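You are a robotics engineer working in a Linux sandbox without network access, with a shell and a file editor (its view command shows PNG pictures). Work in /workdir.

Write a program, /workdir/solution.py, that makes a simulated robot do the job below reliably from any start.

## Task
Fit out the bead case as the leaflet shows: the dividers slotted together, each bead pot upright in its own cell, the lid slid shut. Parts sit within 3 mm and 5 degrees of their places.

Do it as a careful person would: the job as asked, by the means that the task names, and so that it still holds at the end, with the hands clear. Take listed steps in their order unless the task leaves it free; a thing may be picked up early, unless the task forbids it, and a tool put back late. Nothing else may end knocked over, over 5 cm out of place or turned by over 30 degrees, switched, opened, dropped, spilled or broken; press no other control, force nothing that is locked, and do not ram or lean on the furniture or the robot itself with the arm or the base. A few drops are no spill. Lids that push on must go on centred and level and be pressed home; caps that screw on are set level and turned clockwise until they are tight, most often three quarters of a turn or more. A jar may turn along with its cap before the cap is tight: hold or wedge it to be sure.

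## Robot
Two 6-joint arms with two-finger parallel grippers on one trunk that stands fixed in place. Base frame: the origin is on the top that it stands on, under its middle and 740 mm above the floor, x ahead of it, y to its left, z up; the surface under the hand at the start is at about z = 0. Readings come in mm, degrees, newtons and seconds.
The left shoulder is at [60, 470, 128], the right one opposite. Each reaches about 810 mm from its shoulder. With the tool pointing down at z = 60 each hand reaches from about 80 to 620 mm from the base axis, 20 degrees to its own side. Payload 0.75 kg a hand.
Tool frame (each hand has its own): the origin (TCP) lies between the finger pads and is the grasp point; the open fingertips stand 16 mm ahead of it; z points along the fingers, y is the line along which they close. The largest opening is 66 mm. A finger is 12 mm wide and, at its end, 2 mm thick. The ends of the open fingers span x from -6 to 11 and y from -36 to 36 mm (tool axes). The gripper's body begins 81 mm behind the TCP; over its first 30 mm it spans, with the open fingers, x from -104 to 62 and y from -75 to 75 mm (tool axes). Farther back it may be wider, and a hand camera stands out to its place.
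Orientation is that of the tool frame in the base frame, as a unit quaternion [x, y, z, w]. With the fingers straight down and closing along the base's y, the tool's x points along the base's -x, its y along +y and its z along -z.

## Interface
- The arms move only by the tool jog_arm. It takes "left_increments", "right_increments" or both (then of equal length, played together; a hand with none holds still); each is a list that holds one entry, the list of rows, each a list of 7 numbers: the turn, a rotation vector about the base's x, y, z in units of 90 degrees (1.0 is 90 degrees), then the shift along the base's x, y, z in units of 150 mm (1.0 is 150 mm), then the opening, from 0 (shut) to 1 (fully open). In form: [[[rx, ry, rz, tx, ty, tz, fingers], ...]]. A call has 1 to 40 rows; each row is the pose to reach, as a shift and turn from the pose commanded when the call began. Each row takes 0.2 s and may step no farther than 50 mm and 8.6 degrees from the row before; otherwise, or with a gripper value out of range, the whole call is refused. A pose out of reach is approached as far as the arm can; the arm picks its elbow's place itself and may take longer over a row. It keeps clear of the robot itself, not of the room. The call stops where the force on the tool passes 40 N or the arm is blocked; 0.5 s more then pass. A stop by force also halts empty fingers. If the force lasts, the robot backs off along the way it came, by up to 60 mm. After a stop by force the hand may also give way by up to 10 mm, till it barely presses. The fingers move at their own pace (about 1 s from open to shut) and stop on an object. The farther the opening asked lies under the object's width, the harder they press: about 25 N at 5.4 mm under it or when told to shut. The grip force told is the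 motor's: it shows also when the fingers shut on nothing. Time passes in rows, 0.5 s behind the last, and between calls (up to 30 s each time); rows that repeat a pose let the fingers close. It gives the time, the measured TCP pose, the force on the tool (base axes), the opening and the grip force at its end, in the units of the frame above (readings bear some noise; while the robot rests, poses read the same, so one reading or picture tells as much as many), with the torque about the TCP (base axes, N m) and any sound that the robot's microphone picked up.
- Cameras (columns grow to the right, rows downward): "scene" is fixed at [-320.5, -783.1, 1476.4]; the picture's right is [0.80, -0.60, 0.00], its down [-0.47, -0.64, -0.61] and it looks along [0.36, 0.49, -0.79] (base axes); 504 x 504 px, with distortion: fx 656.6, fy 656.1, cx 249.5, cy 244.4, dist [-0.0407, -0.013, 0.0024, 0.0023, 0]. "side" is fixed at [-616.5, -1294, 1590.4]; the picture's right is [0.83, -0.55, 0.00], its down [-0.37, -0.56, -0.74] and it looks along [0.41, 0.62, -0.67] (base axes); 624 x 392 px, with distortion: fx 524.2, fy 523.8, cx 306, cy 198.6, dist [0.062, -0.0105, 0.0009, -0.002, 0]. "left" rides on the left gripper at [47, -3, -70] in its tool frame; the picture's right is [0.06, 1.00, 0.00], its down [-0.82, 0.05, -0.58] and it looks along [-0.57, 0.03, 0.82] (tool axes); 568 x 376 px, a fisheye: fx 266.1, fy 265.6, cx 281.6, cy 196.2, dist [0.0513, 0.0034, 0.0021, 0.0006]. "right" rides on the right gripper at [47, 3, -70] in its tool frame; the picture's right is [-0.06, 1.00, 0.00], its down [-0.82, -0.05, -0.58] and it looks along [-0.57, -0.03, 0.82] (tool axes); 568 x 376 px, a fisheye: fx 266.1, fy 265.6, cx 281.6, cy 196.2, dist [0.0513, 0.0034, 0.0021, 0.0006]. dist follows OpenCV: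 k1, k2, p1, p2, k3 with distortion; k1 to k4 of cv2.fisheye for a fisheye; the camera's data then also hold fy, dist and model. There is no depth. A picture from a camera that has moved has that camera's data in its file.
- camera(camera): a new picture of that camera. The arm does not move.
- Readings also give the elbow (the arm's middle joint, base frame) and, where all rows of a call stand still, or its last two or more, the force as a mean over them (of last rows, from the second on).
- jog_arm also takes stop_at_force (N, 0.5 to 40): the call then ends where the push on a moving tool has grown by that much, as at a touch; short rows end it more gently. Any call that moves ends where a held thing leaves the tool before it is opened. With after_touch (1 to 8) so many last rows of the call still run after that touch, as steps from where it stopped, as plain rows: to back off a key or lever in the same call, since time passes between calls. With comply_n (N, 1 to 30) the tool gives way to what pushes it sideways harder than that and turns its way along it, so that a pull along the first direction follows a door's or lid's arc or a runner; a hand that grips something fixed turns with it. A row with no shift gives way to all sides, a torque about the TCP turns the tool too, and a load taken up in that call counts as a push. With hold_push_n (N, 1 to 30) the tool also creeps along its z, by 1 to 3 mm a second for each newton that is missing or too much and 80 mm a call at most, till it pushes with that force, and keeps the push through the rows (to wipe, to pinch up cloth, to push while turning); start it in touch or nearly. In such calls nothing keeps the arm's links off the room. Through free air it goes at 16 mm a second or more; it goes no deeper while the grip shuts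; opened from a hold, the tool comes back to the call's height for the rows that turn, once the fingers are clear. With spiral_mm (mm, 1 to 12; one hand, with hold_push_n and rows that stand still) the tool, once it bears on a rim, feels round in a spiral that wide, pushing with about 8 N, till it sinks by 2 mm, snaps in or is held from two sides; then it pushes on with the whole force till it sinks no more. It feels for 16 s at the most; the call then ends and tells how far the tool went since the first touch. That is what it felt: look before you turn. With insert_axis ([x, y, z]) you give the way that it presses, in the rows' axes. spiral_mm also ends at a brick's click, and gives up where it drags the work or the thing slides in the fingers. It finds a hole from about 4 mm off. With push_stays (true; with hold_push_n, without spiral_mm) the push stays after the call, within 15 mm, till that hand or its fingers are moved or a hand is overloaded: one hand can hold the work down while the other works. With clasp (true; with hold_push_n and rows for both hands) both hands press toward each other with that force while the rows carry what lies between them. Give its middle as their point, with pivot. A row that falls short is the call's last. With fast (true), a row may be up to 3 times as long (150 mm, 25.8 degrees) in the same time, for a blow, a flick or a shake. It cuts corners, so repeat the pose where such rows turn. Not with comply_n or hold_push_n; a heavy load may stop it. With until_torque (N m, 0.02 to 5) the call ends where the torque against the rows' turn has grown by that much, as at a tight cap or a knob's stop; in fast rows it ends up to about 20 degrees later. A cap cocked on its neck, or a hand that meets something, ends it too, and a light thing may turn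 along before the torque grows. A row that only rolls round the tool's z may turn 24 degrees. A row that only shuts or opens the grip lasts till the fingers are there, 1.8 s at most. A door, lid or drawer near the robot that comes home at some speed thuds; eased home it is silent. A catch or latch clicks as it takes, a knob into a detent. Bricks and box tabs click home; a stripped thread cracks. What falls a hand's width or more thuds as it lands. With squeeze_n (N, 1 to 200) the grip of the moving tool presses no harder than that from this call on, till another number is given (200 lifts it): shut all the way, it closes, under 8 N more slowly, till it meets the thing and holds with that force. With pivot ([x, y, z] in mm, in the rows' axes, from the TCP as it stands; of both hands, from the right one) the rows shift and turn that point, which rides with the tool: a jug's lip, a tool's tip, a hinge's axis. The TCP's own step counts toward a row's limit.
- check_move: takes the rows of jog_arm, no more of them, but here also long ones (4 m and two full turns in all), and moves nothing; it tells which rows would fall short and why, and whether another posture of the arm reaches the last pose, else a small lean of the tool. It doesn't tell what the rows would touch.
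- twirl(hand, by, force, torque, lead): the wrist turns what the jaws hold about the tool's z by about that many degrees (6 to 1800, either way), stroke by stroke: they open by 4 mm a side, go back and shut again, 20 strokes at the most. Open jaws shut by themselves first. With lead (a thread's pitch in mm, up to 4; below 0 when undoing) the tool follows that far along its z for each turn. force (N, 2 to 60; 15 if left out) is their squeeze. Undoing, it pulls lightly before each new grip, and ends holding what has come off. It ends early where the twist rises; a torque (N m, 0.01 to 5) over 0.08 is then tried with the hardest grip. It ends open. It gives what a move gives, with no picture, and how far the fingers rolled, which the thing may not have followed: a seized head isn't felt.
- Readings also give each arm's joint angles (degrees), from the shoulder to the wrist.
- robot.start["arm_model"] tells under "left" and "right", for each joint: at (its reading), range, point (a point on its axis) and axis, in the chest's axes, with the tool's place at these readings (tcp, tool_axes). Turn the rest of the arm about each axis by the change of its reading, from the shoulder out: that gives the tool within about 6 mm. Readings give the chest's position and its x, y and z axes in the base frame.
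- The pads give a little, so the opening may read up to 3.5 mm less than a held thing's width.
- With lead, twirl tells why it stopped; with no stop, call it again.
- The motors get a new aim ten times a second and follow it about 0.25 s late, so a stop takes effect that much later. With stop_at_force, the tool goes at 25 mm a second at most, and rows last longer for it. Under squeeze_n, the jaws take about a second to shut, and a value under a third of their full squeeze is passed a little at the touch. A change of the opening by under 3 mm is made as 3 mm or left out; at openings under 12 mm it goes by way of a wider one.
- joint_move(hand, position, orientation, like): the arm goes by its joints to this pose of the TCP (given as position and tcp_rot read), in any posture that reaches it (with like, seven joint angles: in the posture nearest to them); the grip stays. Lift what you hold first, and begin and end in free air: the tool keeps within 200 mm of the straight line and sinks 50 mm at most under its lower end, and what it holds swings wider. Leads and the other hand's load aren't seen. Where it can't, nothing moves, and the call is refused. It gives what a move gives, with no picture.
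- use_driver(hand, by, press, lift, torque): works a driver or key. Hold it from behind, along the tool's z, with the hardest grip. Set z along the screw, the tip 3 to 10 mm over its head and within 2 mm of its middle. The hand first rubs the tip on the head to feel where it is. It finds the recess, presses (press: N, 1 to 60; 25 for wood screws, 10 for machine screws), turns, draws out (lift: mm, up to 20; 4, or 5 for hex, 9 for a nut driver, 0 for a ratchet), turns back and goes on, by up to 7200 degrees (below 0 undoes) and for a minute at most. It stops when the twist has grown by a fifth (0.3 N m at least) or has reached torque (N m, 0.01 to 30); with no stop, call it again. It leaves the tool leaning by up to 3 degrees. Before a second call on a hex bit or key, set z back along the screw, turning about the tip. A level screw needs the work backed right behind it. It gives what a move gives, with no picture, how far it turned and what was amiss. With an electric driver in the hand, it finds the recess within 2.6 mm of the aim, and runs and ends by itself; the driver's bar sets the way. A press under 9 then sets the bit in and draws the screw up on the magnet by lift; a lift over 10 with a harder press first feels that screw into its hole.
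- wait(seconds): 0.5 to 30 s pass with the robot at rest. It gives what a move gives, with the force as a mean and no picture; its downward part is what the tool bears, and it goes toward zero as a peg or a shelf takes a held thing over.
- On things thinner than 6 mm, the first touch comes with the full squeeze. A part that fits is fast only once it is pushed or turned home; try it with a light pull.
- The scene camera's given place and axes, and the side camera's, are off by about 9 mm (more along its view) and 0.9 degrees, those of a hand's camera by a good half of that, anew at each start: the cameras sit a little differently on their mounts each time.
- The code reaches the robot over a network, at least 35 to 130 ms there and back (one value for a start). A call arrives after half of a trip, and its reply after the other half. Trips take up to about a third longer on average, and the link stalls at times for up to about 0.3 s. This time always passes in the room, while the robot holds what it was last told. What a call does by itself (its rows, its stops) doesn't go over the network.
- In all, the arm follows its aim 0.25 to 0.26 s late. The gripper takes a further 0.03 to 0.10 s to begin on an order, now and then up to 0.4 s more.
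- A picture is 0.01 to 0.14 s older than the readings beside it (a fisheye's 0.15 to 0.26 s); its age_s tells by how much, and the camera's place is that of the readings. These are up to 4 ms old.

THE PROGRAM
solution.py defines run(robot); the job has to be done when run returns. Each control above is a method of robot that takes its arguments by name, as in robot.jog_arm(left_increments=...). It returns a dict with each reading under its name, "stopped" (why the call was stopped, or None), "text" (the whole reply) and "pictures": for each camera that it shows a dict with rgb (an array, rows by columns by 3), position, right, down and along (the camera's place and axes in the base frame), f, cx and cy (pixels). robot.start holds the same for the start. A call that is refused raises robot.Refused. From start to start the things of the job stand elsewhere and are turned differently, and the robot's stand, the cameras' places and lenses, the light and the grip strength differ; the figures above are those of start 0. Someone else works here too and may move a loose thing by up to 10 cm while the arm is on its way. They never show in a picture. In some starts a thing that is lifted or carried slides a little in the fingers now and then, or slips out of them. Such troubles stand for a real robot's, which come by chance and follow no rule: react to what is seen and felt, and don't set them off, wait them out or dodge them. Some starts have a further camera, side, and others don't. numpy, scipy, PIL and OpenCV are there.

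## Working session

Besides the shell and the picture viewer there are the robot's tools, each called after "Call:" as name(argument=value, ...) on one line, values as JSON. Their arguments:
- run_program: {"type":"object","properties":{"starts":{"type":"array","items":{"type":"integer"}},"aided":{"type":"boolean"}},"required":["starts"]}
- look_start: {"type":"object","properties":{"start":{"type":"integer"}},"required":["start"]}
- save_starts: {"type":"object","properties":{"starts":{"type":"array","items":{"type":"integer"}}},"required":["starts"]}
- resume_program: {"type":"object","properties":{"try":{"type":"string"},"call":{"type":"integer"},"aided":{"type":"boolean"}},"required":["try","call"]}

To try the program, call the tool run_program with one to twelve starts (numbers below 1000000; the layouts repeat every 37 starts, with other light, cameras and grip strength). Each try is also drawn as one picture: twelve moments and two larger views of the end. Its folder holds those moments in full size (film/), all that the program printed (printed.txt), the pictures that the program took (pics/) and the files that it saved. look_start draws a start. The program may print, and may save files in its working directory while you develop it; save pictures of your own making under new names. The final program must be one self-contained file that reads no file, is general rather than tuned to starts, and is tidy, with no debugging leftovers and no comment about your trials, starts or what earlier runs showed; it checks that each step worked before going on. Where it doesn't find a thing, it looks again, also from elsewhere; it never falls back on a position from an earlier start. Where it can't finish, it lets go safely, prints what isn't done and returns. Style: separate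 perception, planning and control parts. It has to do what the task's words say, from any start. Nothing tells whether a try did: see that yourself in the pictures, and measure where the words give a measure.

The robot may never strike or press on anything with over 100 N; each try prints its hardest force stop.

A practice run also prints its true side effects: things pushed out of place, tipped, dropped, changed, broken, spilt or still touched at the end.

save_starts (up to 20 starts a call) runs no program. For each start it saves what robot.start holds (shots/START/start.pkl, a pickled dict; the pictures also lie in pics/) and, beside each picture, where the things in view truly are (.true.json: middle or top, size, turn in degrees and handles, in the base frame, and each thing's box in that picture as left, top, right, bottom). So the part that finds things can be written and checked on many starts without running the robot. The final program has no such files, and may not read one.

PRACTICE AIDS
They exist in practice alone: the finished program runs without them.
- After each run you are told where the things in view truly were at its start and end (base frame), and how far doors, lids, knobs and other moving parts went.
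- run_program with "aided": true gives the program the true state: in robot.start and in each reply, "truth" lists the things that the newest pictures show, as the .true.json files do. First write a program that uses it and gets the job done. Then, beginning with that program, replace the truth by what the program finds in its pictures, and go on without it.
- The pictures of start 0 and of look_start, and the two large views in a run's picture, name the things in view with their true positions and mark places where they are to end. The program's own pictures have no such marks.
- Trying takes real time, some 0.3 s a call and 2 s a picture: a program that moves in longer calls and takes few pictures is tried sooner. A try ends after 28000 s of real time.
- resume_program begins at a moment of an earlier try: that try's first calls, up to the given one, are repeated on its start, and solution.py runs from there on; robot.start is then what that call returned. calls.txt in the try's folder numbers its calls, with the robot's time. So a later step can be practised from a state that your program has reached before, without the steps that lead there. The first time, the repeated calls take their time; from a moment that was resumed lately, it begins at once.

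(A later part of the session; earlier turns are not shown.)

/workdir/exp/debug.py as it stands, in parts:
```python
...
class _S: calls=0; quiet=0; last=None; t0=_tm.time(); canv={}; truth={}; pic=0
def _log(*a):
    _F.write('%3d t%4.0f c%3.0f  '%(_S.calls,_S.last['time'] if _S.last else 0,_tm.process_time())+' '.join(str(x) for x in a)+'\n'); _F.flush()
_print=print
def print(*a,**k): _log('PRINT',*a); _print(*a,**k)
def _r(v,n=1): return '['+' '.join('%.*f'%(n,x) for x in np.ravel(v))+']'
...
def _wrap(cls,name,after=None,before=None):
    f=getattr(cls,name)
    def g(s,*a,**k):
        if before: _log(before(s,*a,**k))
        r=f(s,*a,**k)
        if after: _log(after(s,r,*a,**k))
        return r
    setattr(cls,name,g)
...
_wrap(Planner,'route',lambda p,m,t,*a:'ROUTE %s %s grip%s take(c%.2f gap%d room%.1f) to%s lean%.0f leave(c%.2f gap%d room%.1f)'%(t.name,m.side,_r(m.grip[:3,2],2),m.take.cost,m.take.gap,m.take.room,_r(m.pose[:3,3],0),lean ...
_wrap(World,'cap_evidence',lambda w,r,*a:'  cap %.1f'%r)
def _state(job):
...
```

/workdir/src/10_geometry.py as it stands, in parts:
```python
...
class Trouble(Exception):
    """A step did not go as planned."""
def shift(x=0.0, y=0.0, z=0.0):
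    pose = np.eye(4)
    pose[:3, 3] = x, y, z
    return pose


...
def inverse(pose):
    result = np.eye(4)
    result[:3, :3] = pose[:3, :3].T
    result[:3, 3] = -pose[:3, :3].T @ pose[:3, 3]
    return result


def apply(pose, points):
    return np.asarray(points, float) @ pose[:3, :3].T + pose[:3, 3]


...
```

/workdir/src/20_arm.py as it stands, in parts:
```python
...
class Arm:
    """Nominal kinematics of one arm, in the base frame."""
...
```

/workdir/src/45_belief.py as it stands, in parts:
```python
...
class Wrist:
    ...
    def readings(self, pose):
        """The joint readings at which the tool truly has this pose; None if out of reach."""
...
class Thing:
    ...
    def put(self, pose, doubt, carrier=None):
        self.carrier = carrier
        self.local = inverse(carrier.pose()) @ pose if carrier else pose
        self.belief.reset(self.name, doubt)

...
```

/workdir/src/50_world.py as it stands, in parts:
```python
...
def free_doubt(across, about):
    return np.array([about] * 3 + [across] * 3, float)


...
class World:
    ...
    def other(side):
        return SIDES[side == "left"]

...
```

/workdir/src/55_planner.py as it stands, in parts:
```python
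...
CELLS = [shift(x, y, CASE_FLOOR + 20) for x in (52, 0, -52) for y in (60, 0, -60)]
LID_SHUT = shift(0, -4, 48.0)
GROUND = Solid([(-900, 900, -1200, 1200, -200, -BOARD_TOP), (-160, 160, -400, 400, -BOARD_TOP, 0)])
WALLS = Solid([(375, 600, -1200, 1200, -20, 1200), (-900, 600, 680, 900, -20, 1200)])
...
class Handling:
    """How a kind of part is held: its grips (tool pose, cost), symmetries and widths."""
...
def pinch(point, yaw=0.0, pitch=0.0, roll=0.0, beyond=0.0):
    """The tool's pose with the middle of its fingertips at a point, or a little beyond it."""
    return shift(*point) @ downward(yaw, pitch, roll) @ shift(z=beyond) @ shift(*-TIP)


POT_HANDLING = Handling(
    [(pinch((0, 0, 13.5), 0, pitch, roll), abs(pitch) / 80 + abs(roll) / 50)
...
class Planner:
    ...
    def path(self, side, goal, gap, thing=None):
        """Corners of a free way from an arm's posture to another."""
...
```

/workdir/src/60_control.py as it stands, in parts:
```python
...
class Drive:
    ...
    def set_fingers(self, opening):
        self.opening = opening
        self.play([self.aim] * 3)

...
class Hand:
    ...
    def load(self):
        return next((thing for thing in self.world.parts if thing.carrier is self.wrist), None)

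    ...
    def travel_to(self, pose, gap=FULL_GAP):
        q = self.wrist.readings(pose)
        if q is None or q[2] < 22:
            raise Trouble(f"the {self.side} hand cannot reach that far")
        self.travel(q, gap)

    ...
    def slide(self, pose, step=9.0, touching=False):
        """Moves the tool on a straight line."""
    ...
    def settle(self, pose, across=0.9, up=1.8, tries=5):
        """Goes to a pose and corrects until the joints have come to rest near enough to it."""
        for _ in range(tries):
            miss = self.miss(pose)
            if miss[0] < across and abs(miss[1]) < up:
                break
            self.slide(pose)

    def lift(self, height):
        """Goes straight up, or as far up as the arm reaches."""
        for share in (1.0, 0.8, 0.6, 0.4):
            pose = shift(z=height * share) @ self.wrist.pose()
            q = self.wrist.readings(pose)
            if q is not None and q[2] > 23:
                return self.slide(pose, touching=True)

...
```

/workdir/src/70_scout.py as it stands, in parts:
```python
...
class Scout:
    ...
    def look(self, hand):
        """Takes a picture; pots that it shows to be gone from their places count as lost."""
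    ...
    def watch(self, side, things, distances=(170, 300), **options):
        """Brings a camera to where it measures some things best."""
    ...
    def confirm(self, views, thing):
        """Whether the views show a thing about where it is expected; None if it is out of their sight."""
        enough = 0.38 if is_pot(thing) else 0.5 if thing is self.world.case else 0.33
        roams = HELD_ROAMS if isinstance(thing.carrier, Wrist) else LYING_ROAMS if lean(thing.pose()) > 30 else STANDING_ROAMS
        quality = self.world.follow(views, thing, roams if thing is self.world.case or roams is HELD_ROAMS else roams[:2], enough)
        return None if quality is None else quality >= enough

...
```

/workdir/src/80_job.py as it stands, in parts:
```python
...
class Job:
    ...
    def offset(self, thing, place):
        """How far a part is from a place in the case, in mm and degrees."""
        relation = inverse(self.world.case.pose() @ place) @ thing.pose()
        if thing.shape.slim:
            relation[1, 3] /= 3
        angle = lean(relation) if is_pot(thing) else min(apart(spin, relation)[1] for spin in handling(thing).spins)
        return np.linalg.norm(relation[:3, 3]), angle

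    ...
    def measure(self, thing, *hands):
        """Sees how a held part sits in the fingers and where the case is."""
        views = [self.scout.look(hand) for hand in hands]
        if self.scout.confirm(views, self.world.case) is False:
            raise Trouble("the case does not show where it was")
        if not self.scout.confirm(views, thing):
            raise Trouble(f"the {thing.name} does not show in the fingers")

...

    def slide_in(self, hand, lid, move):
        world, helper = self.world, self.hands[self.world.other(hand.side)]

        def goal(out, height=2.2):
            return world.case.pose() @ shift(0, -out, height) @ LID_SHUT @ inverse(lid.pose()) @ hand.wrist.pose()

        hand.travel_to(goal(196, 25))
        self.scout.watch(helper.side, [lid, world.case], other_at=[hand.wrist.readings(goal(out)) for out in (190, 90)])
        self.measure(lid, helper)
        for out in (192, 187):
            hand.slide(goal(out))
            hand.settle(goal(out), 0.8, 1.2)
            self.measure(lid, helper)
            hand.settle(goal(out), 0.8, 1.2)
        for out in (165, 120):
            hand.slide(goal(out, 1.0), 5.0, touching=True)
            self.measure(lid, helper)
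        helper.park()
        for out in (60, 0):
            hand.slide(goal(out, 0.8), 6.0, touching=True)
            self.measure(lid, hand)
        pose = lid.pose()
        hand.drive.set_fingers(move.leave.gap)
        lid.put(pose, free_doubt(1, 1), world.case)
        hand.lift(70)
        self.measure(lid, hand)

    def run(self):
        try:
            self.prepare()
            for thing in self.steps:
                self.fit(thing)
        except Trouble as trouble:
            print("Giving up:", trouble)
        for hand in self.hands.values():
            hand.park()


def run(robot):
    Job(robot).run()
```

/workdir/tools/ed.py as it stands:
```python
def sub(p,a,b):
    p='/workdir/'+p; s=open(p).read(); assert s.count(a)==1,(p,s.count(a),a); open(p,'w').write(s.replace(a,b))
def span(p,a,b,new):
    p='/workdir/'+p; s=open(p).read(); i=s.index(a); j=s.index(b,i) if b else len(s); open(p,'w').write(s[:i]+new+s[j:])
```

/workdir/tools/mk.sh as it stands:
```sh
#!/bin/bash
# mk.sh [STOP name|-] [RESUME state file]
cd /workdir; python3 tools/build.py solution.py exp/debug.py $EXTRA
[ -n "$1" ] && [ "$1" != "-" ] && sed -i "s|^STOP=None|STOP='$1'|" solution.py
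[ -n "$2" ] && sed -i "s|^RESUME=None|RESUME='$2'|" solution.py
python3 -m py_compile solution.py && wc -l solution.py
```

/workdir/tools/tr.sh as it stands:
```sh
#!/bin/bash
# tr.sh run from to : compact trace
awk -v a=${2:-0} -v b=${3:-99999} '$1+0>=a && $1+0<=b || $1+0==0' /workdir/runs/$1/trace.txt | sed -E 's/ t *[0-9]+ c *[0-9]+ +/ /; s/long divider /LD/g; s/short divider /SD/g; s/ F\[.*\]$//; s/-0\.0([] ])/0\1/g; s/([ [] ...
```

View /workdir/view/a.png

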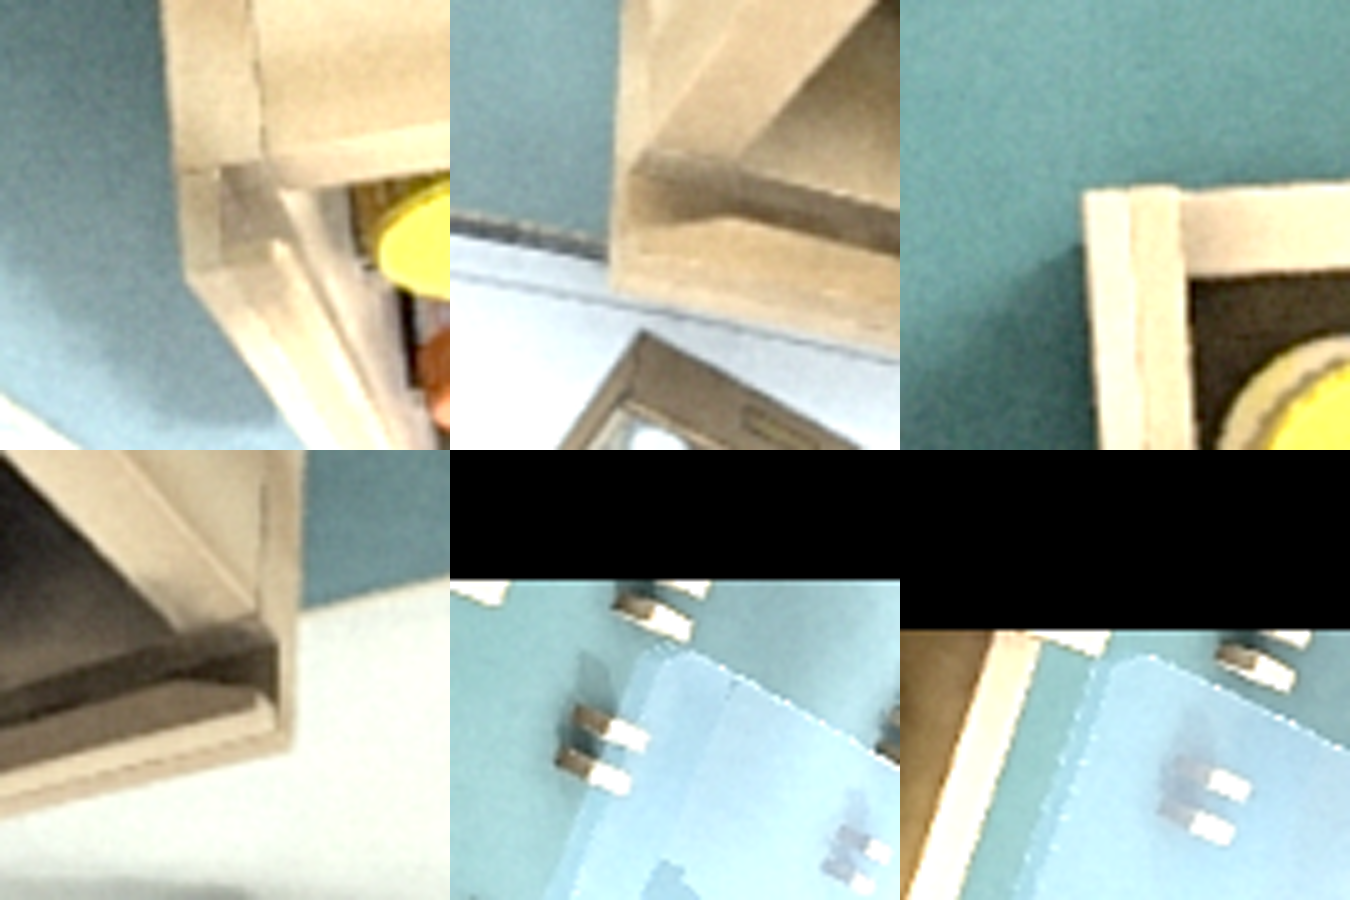

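```bash
cd /workdir
python3 - <<'E'
import sys; sys.path.insert(0,'tools')
from ed import *
p='src/80_job.py'
span(p,'    def slide_in(self','    def run(self)','''    def lid_out(self):
        """How far the lid is from being shut, along its grooves."""
        return -(inverse(self.world.case.pose() @ LID_SHUT) @ self.world.lid.pose())[1, 3]

    def lid_engaged(self):
        lid = self.world.lid
        return lid.local is not None and self.lid_out() < LID_AT_MOUTH - 2 and self.offset(lid, shift(y=-self.lid_out()) @ LID_SHUT)[0] < 5

    def lid_goal(self, hand, out, height):
        return self.world.case.pose() @ shift(0, -out, height) @ LID_SHUT @ inverse(self.world.lid.pose()) @ hand.wrist.pose()

    def brace(self, helper):
        """Sets the fingertips behind the case, which would otherwise slide away before the lid."""
        case = self.world.case
        helper.travel_to(case.pose() @ shift(0, 12, 45) @ BRACE)
        for away in (shift(0, 7, 18), shift(0, 2, 0)):
            self.scout.confirm([self.scout.look(helper)], case)
            helper.slide(case.pose() @ away @ BRACE)
        helper.settle(case.pose() @ BRACE, 1.0, 3.0)

    def slide_in(self, hand, lid, move):
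        world, helper = self.world, self.hands[self.world.other(hand.side)]
        goal = functools.partial(self.lid_goal, hand)
        if not self.lid_engaged():
            hand.travel_to(goal(LID_AT_MOUTH + 14, 25))
            self.scout.watch(helper.side, [lid, world.case], other_at=[hand.wrist.readings(goal(LID_AT_MOUTH, 0))])
            for out in (LID_AT_MOUTH + 9, LID_AT_MOUTH + 5):
                self.measure(lid, helper, hand)
                hand.slide(goal(out, MOUTH_MIDDLE))
                hand.settle(goal(out, MOUTH_MIDDLE), 1.2, 1.5)
            self.measure(lid, helper, hand)
        self.brace(helper)
        try:
            if not self.lid_engaged():
                self.enter(hand, helper)
            self.push_home(hand, helper)
            hand.slide(hand.wrist.pose(), touching=True)
            pose = lid.pose()
            hand.drive.set_fingers(move.leave.gap)
            lid.put(pose, free_doubt(1, 0.5), world.case)
            hand.lift(45)
        finally:
            helper.slide(shift(0, 10, 45) @ helper.wrist.pose(), touching=True)
        self.measure(lid, helper, hand)

    def enter(self, hand, helper):
        """Leads the lid's nose over the sill and under the lips of the grooves."""
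        goal = functools.partial(self.lid_goal, hand)
        for _ in range(4):
            self.measure(self.world.lid, helper, hand)
            hand.settle(goal(LID_AT_MOUTH + 2.5, MOUTH_MIDDLE), 1.0, 1.0, 8)
            for out, height in ((LID_AT_MOUTH - 4, MOUTH_MIDDLE), (LID_AT_MOUTH - 14, 1.2)):
                hand.slide(goal(out, height), 2.0, touching=True)
                self.measure(self.world.lid, helper, hand)
            if self.lid_out() < LID_AT_MOUTH - 6:
                return
            hand.slide(goal(LID_AT_MOUTH + 6, MOUTH_MIDDLE), touching=True)
        raise Trouble("the lid does not enter its grooves")

    def push_home(self, hand, helper):
        """Pushes the lid on in stages, and a little harder where it lags."""
        beyond = 4.0
        while (out := self.lid_out()) > 0.8 and beyond < 18:
            aim = max(out - 45, 0)
            hand.slide(self.lid_goal(hand, aim - beyond, 0.8), 5.0, touching=True)
            self.measure(self.world.lid, helper, hand)
            beyond += 4 * (out - self.lid_out() < 5)

''')
p='src/55_planner.py'
sub(p,'''LID_SHUT = shift(0, -4, 48.0)
''','''LID_SHUT, LID_AT_MOUTH, MOUTH_MIDDLE = shift(0, -4, 48.0), 184.0, 2.6
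''')
sub(p,'''POT_HANDLING = Handling(''','''BRACE = pinch((0, 101, 44), -90, -22)
POT_HANDLING = Handling(''')
p='exp/debug.py'
sub(p,'''_wrap(World,'cap_evidence',''','''_wrap(Hand,'slide',lambda h,r,*a,**k:'   nose%s'%_r(apply(inverse(h.world.case.pose())@h.load.pose(),[(79,92,0),(-79,92,0)])-[(79,-96,48),(-79,-96,48)]) if h.load is h.world.lid else '   -')
_wrap(World,'cap_evidence',''')
sub(p,'''def _log(*a):
''','''def _log(*a):
    if a==('   -',): return
''')
E
tools/mk.sh - /workdir/view/state_lid8.pkl
```

```text
2119 solution.py
```

Call:
resume_program(try="019_start8", call=585, aided=true)

```text
start 8: the program ran to its end; ended at 1426 s after 60 calls; force stops 0; side effects: none; picture: runs/021_start8/film.png
truly, at the start (base frame, mm): long divider middle [367.0, -255.0, 26.0], turned -90.0 degrees; long divider middle [399.0, -255.0, 26.0], turned -90.0 degrees; short divider middle [431.0, -255.0, 26.0], turned -90.0 degrees; short divider middle [463.0, -255.0, 26.0], turned -90.0 degrees; red bead pot middle [331.0, 161.0, 32.0], turned 158.0 degrees; orange bead pot middle [122.0, 207.0, 18.0], turned -87.0 degrees; yellow bead pot middle [458.0, 261.0, 32.0], turned -172.0 degrees; green bead pot middle [179.0, 389.0, 18.0], turned -173.0 degrees; teal bead pot middle [313.0, 280.0, 32.0], turned -102.0 degrees; blue bead pot middle [205.0, 134.0, 32.0], turned 25.0 degrees; purple bead pot middle [466.0, 17.0, 32.0], turned -91.0 degrees; pink bead pot middle [358.0, 341.0, 32.0], turned 25.0 degrees; white bead pot middle [461.0, 350.0, 32.0], turned 2.0 degrees; sliding lid middle [257.0, -255.0, 31.0], turned -90.0 degrees; wooden bead case middle [305.0, -10.0, 41.0], turned -90.0 degrees; green project board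 middle [325.0, -40.0, 11.0], turned -90.0 degrees
truly, at the end (base frame, mm): long divider middle [331.0, -10.0, 31.0], turned -90.0 degrees; long divider middle [279.0, -10.0, 31.0], turned 90.0 degrees; short divider middle [305.0, 20.0, 31.0], turned -180.0 degrees; short divider middle [305.0, -40.0, 31.0], turned -180.0 degrees; red bead pot middle [356.0, 49.0, 37.0], turned 53.0 degrees; orange bead pot middle [358.0, -9.0, 37.0], turned 72.0 degrees; yellow bead pot middle [359.0, -72.0, 37.0], turned -172.0 degrees; green bead pot middle [304.0, 50.0, 37.0], turned 161.0 degrees; teal bead pot middle [306.0, -10.0, 37.0], turned -84.0 degrees; blue bead pot middle [305.0, -70.0, 37.0], turned 25.0 degrees; purple bead pot middle [253.0, 49.0, 37.0], turned 104.0 degrees; pink bead pot middle [253.0, -10.0, 37.0], turned 25.0 degrees; white bead pot middle [254.0, -71.0, 37.0], turned 17.0 degrees; sliding lid middle [305.0, -14.0, 71.0], turned -90.0 degrees
real 97 cpu 24 calls 645
```

```bash
cd /workdir && tools/tr.sh 021_start8 594 | cut -c1-140; grep SOUND runs/021_start8/trace.txt
```

```text
594 fingers 0 -> 13.5
595 slide r to[261 -328 100] miss[0.8 -1.5] gap13.5
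595 nose[-47.7 -59.0 15.8 -47.7 -58.2 15.3]
596 travel r at[309 -285 107] q[35 -5 119 3 66 37] gap13.5
597 travel l at[225 -56 176] q[76 28 61 -10 73 90] gap65.5
600 see lid 0.61 l0.64,r0.52,l0.64,r0.53 [-0.6 -202.3 71.6] rot[-1.1 0.7 -0.1] TRUE[0 -203 71] yaw0 tilt1
601 slide r to[310 -279 86] miss[1.1 -2.0] gap13.5
601 nose[-0.8 -8.8 0.6 -0.8 -9.7 0.6]
602 slide r to[310 -279 86] miss[0.6 -1.2] gap13.5
602 nose[0.6 -9.2 1.5 0.6 -8.7 2.1]
604 see lid 0.66 l0.66,r0.67,l0.66,r0.68 [0.9 -196.5 50.2] rot[0.1 -0.6 -0.2] TRUE[1 -197 50] yaw0 tilt1
605 slide r to[310 -275 86] miss[1.5 -2.1] gap13.5
605 nose[-0.3 -6.3 0.4 -0.3 -5.9 0.9]
606 slide r to[310 -275 86] miss[1.1 -0.6] gap13.5
606 nose[-1.0 -5.0 2.0 -1.0 -5.4 2.2]
608 see lid 0.67 l0.67,r0.66,l0.67,r0.68 [-0.7 -193.2 49.9] rot[-0.1 0 0.2] TRUE[0 -194 50] yaw0 tilt1
609 travel l at[305 110 116] q[50 8 104 17 52 -50] gap65.5
611 slide l to[305 104 89] miss[3.0 -0.7] gap65.5
613 slide l to[305 99 71] miss[0.3 -0.6] gap65.5
614 slide l to[305 97 71] miss[1.7 -0.8] gap65.5
615 slide l to[305 97 71] miss[0.4 -0.3] gap65.5
617 see lid 0.65 l0.65,r0.64,l0.70,r0.65 [0 -192.2 51.4] rot[0.4 0.1 0.3] TRUE[0 -193 50] yaw0 tilt1
618 slide r to[310 -273 86] miss[1.8 -1.1] gap13.5
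618 nose[-1.2 -3.5 1.4 -1.2 -3.3 2.2]
619 slide r to[310 -273 86] miss[0.4 0.3] gap13.5
619 nose[-0.4 -2.3 2.9 -0.4 -2.6 2.8]
620 slide r to[310 -266 86] miss[2.4 -1.1] gap13.5
620 nose[-1.9 3.2 1.5 -1.9 2.4 2.3]
622 see lid 0.69 l0.70,r0.67,l0.69,r0.66 [-1.3 -185.0 50.2] rot[-0.1 0.3 0.3] TRUE[-1 -186 49] yaw0 tilt1
623 slide r to[310 -256 85] miss[0.1 -0.9] gap13.5
623 nose[0.1 13.9 0.4 0.1 14.0 0.3]
625 see case 0.62 l0.62,r-,l0.62,r- [0 -19.5 29.7 -0.5] TRUE[305 -10 41] yaw0
625 see lid 0.69 l0.71,r0.63,l0.72,r0.63 [0.1 -173.9 48.8] rot[0.2 -0.2 0] TRUE[0 -175 48] yaw0 tilt0
626 slide r to[309 -207 84] miss[0.6 -0.3] gap13.5
626 nose[0.1 62.6 1.0 0.1 62.8 0.8]
628 see case 0.56 l0.60,r0.36,l0.60,r0.37,l0.60,r0.37 [-0.1 -19.5 29.7 -0.5] TRUE[305 -10 41] yaw0
628 see lid 0.63 l0.63,r0.65,l0.62,r0.64 [0.1 -125.2 48.9] rot[0.2 -0.1 -0.1] TRUE[0 -126 48] yaw0 tilt0
629 slide r to[309 -159 84] miss[1.0 0.7] gap13.5
629 nose[-0.5 111.0 1.0 -0.5 110.9 0.7]
631 see case 0.57 l0.60,r0.44,l0.60,r0.44,l0.60,r0.44 [0 -19.5 29.7 -0.5] TRUE[305 -10 41] yaw0
631 see lid 0.59 l0.58,r0.60,l0.58,r0.63 [-0.6 -77.1 49.2] rot[0 -0.3 0] TRUE[0 -77 48] yaw0 tilt0
632 slide r to[309 -111 84] miss[1.1 0.7] gap13.5
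632 nose[-0.4 159.0 1.4 -0.4 158.9 1.0]
634 see case 0.60 l0.60,r-,l0.60,r- [0 -19.5 29.6 -0.5] TRUE[305 -10 41] yaw0
634 see lid 0.56 l0.51,r0.63,l0.51,r0.65,l0.46,r0.53 [-0.1 -28.9 49.5] rot[0 -0.1 0] TRUE[0 -29 48] yaw0 tilt0
635 slide r to[309 -83 84] miss[3.7 -1.0] gap13.5
635 nose[0.4 184.3 -0.2 0.4 184.3 0]
637 see case 0.63 l0.65,r0.56,l0.65,r0.57 [-0.1 -19.5 29.6 -0.5] TRUE[305 -10 41] yaw0
637 see lid 0.53 l0.49,r0.58,l0.48,r0.59,l0.50,r0.59 [0.1 -3.9 48.1] rot[-0.4 0.3 0.1] TRUE[0 -4 48] yaw0 tilt0
638 slide r to[310 -86 84] miss[0.2 0.1] gap13.5
638 nose[0 184.4 -1.0 0 184.1 -0.1]
639 fingers 24 -> 24.4
640 slide r to[310 -86 129] miss[2.0 1.8] gap24.4
641 slide l to[306 107 117] miss[1.3 0.2] gap65.5
643 see lid 0.49 l0.43,r0.56,l0.43,r0.56 [0.4 -3.7 48.2] rot[-0.3 0.2 -0.1] TRUE[0 -4 48] yaw0 tilt0
644 travel l at[329 435 280] q[8 -16 97 -0 99 8] gap65.5
645 travel r at[332 -433 281] q[8 -16 97 0 99 8] gap66.0
```

View /workdir/runs/021_start8/film.png

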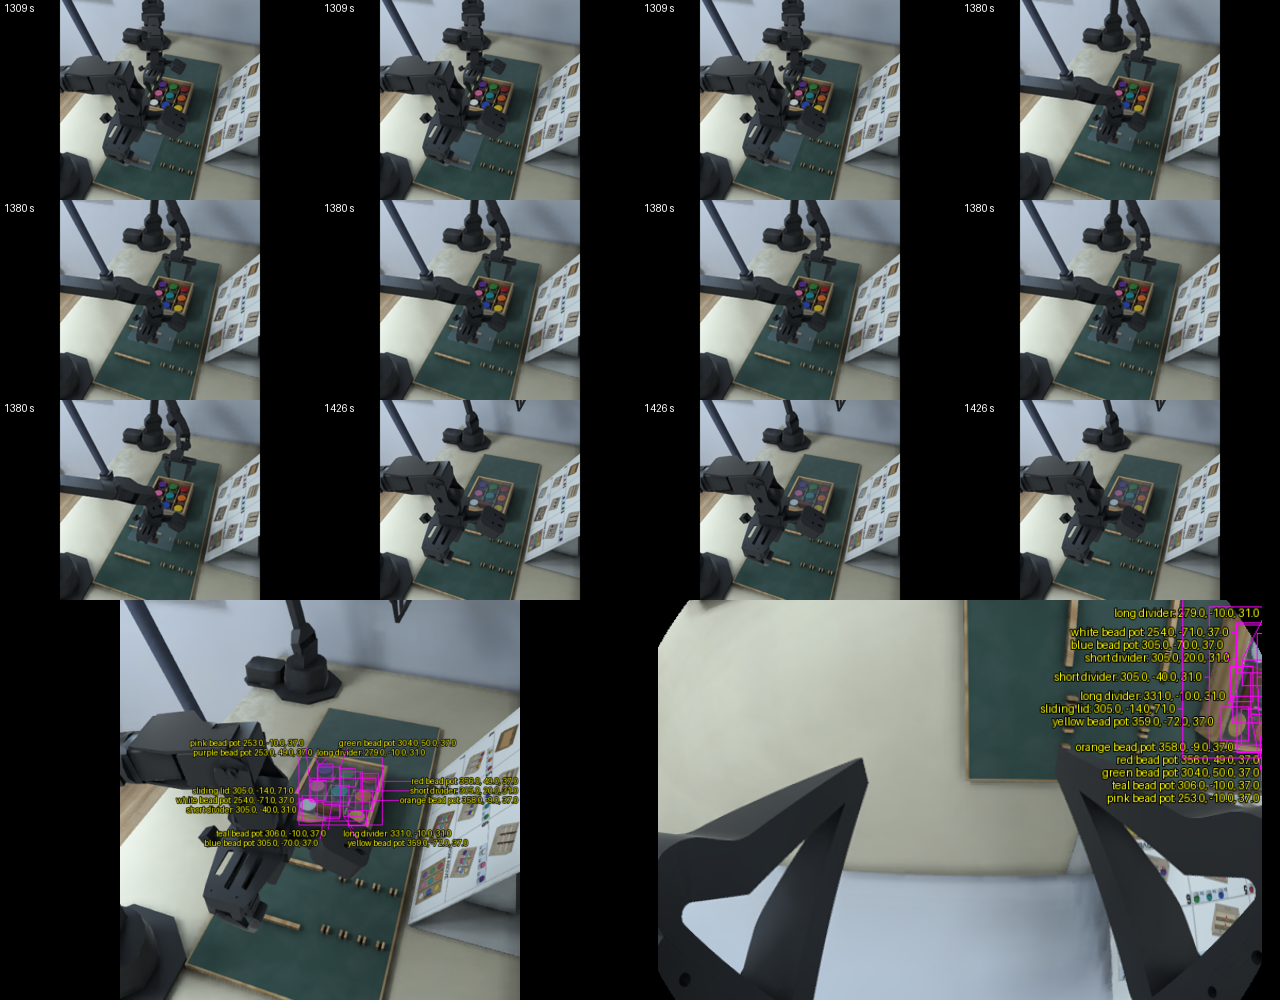

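```bash
cd /workdir && grep -h "fingers 0 " runs/01[3-7]*/trace.txt | awk '{print $NF}' | sort -n | uniq -c | tr '\n' ';'; echo; tools/tr.sh 019_start8 561 572; grep -h "see white\|see blue\|see pink\|see purple\|see teal" runs/019_start8/trace.txt | grep -v None | awk '{print $1,$(NF-13),$0}' | cut -c1-150 | sed -E 's/ t *[0-9]+ c *[0-9]+ +/ /' | tail -32 | cut -d' ' -f3-
```

```text
      8 2.9;      3 34.3;      1 34.6;      1 34.8;      1 35.1;
561 fingers 0 -> 34.6
562 slide l to[463 353 130] miss[0.6 -0.1] gap34.6
563 travel l at[256 -66 132] q[70 47 34 1 94 69] gap34.6
564 see white pot 0.63 l0.63,l0.65 [-52.4 -59.4 89.3] ax[-1.9 -0.1] TRUE[-53 -59 90] yaw107 tilt1
565 slide l to[257 -66 95] miss[1.2 -0.3] gap34.6
566 see white pot 0.65 l0.56,l0.65,l0.66 [-53.2 -59.2 54.1] ax[2.8 -0.5] TRUE[-53 -59 54] yaw107 tilt2
566 PRINT Trying the white pot again: the white pot has caught on something
567 slide l to[257 -66 135] miss[1.2 0.4] gap34.6
567 ROUTE white pot left grip[0.01 -0.09 -1.00] take(c0.00 gap0 room0.0) to[254 -67 37] lean0 leave(c0.46 gap41 room3.2)
568 travel l at[257 -65 128] q[70 47 36 1 93 68] gap34.6
569 see white pot 0.65 l0.65,l0.64 [-51.8 -58.7 87.1] ax[0.1 -0.4] TRUE[-51 -59 87] yaw107 tilt1
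570 slide l to[257 -66 95] miss[1.2 0.1] gap34.6
571 see white pot 0.66 l0.66,l0.66 [-51.8 -59.3 53.1] ax[0.1 -0.2] TRUE[-51 -59 53] yaw107 tilt1
572 slide l to[257 -66 72] miss[1.7 -3.4] gap34.6
475 see teal pot 0.57 l0.57,l0.57,l0.58 [0.4 0.5 25.5] ax[-0.1 -0.1] TRUE[1 0 25] yaw5 tilt1
478 see teal pot 0.74 l0.74 [0.4 -0.1 25.1] ax[0.0 -0.0] TRUE[1 0 25] yaw6 tilt0
480 see blue pot 0.77 l0.77 [-100.3 143.9 19.6] ax[-0.1 0.0] TRUE[-100 144 20] yaw115 tilt0
483 see blue pot 0.63 l0.63,l0.63 [-100.3 143.9 19.8] ax[-0.0 0.0] TRUE[-100 144 20] yaw115 tilt0
489 see blue pot 0.65 l0.65,l0.68 [-0.6 -58.7 86.3] ax[1.1 0.1] TRUE[-1 -59 87] yaw115 tilt0
491 see blue pot 0.65 l0.65,l0.67 [1.1 -58.5 52.3] ax[0.1 -0.3] TRUE[1 -59 52] yaw115 tilt1
497 see blue pot 0.69 l0.69,l0.71 [0.3 -59.5 29.5] ax[0.0 -0.1] TRUE[0 -60 30] yaw115 tilt1
500 see blue pot 0.66 l0.66,l0.66 [-0.2 -59.8 25.4] ax[0.1 0.0] TRUE[0 -60 25] yaw115 tilt1
503 see blue pot 0.65 l0.65,l0.64 [-0.3 -59.9 25.2] ax[0.0 -0.0] TRUE[0 -60 25] yaw115 tilt0
506 see purple pot 0.86 l0.86 [161.8 27.1 18.9] ax[-0.1 0.1] TRUE[161 27 20] yaw-1 tilt0
508 see purple pot 0.89 l0.89 [161.5 27.2 19.1] ax[-0.1 0.1] TRUE[161 27 20] yaw-1 tilt0
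514 see purple pot 0.80 l0.80 [-51.8 60.2 88.3] ax[0.0 0.0] TRUE[-52 60 88] yaw194 tilt0
516 see purple pot 0.81 l0.81 [-50.6 58.9 52.7] ax[-0.2 0.1] TRUE[-51 59 53] yaw194 tilt0
520 see purple pot 0.70 l0.70,l0.74 [-51.5 59.7 30.1] ax[-0.3 0.1] TRUE[-52 60 30] yaw194 tilt0
526 see purple pot 0.65 l0.65,l0.67 [-51.8 59.6 25.7] ax[-0.0 0.1] TRUE[-52 60 25] yaw194 tilt0
529 see purple pot 0.63 l0.63,l0.62 [-52.1 59.3 25.0] ax[-0.0 -0.0] TRUE[-52 60 25] yaw194 tilt0
531 see pink pot 0.78 l0.78 [53.8 351.1 20.1] ax[0.1 0.0] TRUE[53 351 20] yaw115 tilt0
535 see pink pot 0.64 l0.64,l0.64 [53.8 351.1 20.2] ax[0.1 0.0] TRUE[53 351 20] yaw115 tilt0
540 see pink pot 0.65 l0.65,l0.65 [-53.6 0.5 87.7] ax[0.8 -0.1] TRUE[-53 0 87] yaw115 tilt0
542 see pink pot 0.65 l0.65,l0.62 [-50.9 -1.2 52.9] ax[0.2 0.2] TRUE[-51 -1 52] yaw115 tilt1
545 see pink pot 0.59 l0.59,l0.60 [-52.9 -1.0 29.8] ax[0.7 -0.1] TRUE[-52 -1 29] yaw115 tilt1
551 see pink pot 0.59 l0.59,l0.62 [-52.5 0.1 25.8] ax[0.3 0.0] TRUE[-52 0 25] yaw115 tilt1
554 see pink pot 0.72 l0.72,l0.72 [-52.0 0.1 25.2] ax[0.0 -0.0] TRUE[-52 0 25] yaw115 tilt0
556 see white pot 0.68 l0.68,l0.69 [156.0 359.5 19.3] ax[-0.1 0.1] TRUE[156 360 20] yaw92 tilt0
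558 see white pot 0.53 l0.53,l0.56 [156.0 359.6 19.4] ax[-0.0 0.1] TRUE[156 360 20] yaw92 tilt0
564 see white pot 0.63 l0.63,l0.65 [-52.4 -59.4 89.3] ax[-1.9 -0.1] TRUE[-53 -59 90] yaw107 tilt1
566 see white pot 0.65 l0.56,l0.65,l0.66 [-53.2 -59.2 54.1] ax[2.8 -0.5] TRUE[-53 -59 54] yaw107 tilt2
569 see white pot 0.65 l0.65,l0.64 [-51.8 -58.7 87.1] ax[0.1 -0.4] TRUE[-51 -59 87] yaw107 tilt1
571 see white pot 0.66 l0.66,l0.66 [-51.8 -59.3 53.1] ax[0.1 -0.2] TRUE[-51 -59 53] yaw107 tilt1
573 see white pot 0.51 l0.51,l0.55,l0.53 [-52.3 -58.3 27.1] ax[0.6 -0.3] TRUE[-52 -58 27] yaw107 tilt1
582 see white pot 0.49 l0.49,l0.53,l0.54 [-51.5 -60.8 25.2] ax[0.4 0.3] TRUE[-51 -61 25] yaw107 tilt0
585 see white pot 0.73 l0.73 [-51.4 -60.5 25.3] ax[0.0 -0.0] TRUE[-51 -61 25] yaw107 tilt0
```

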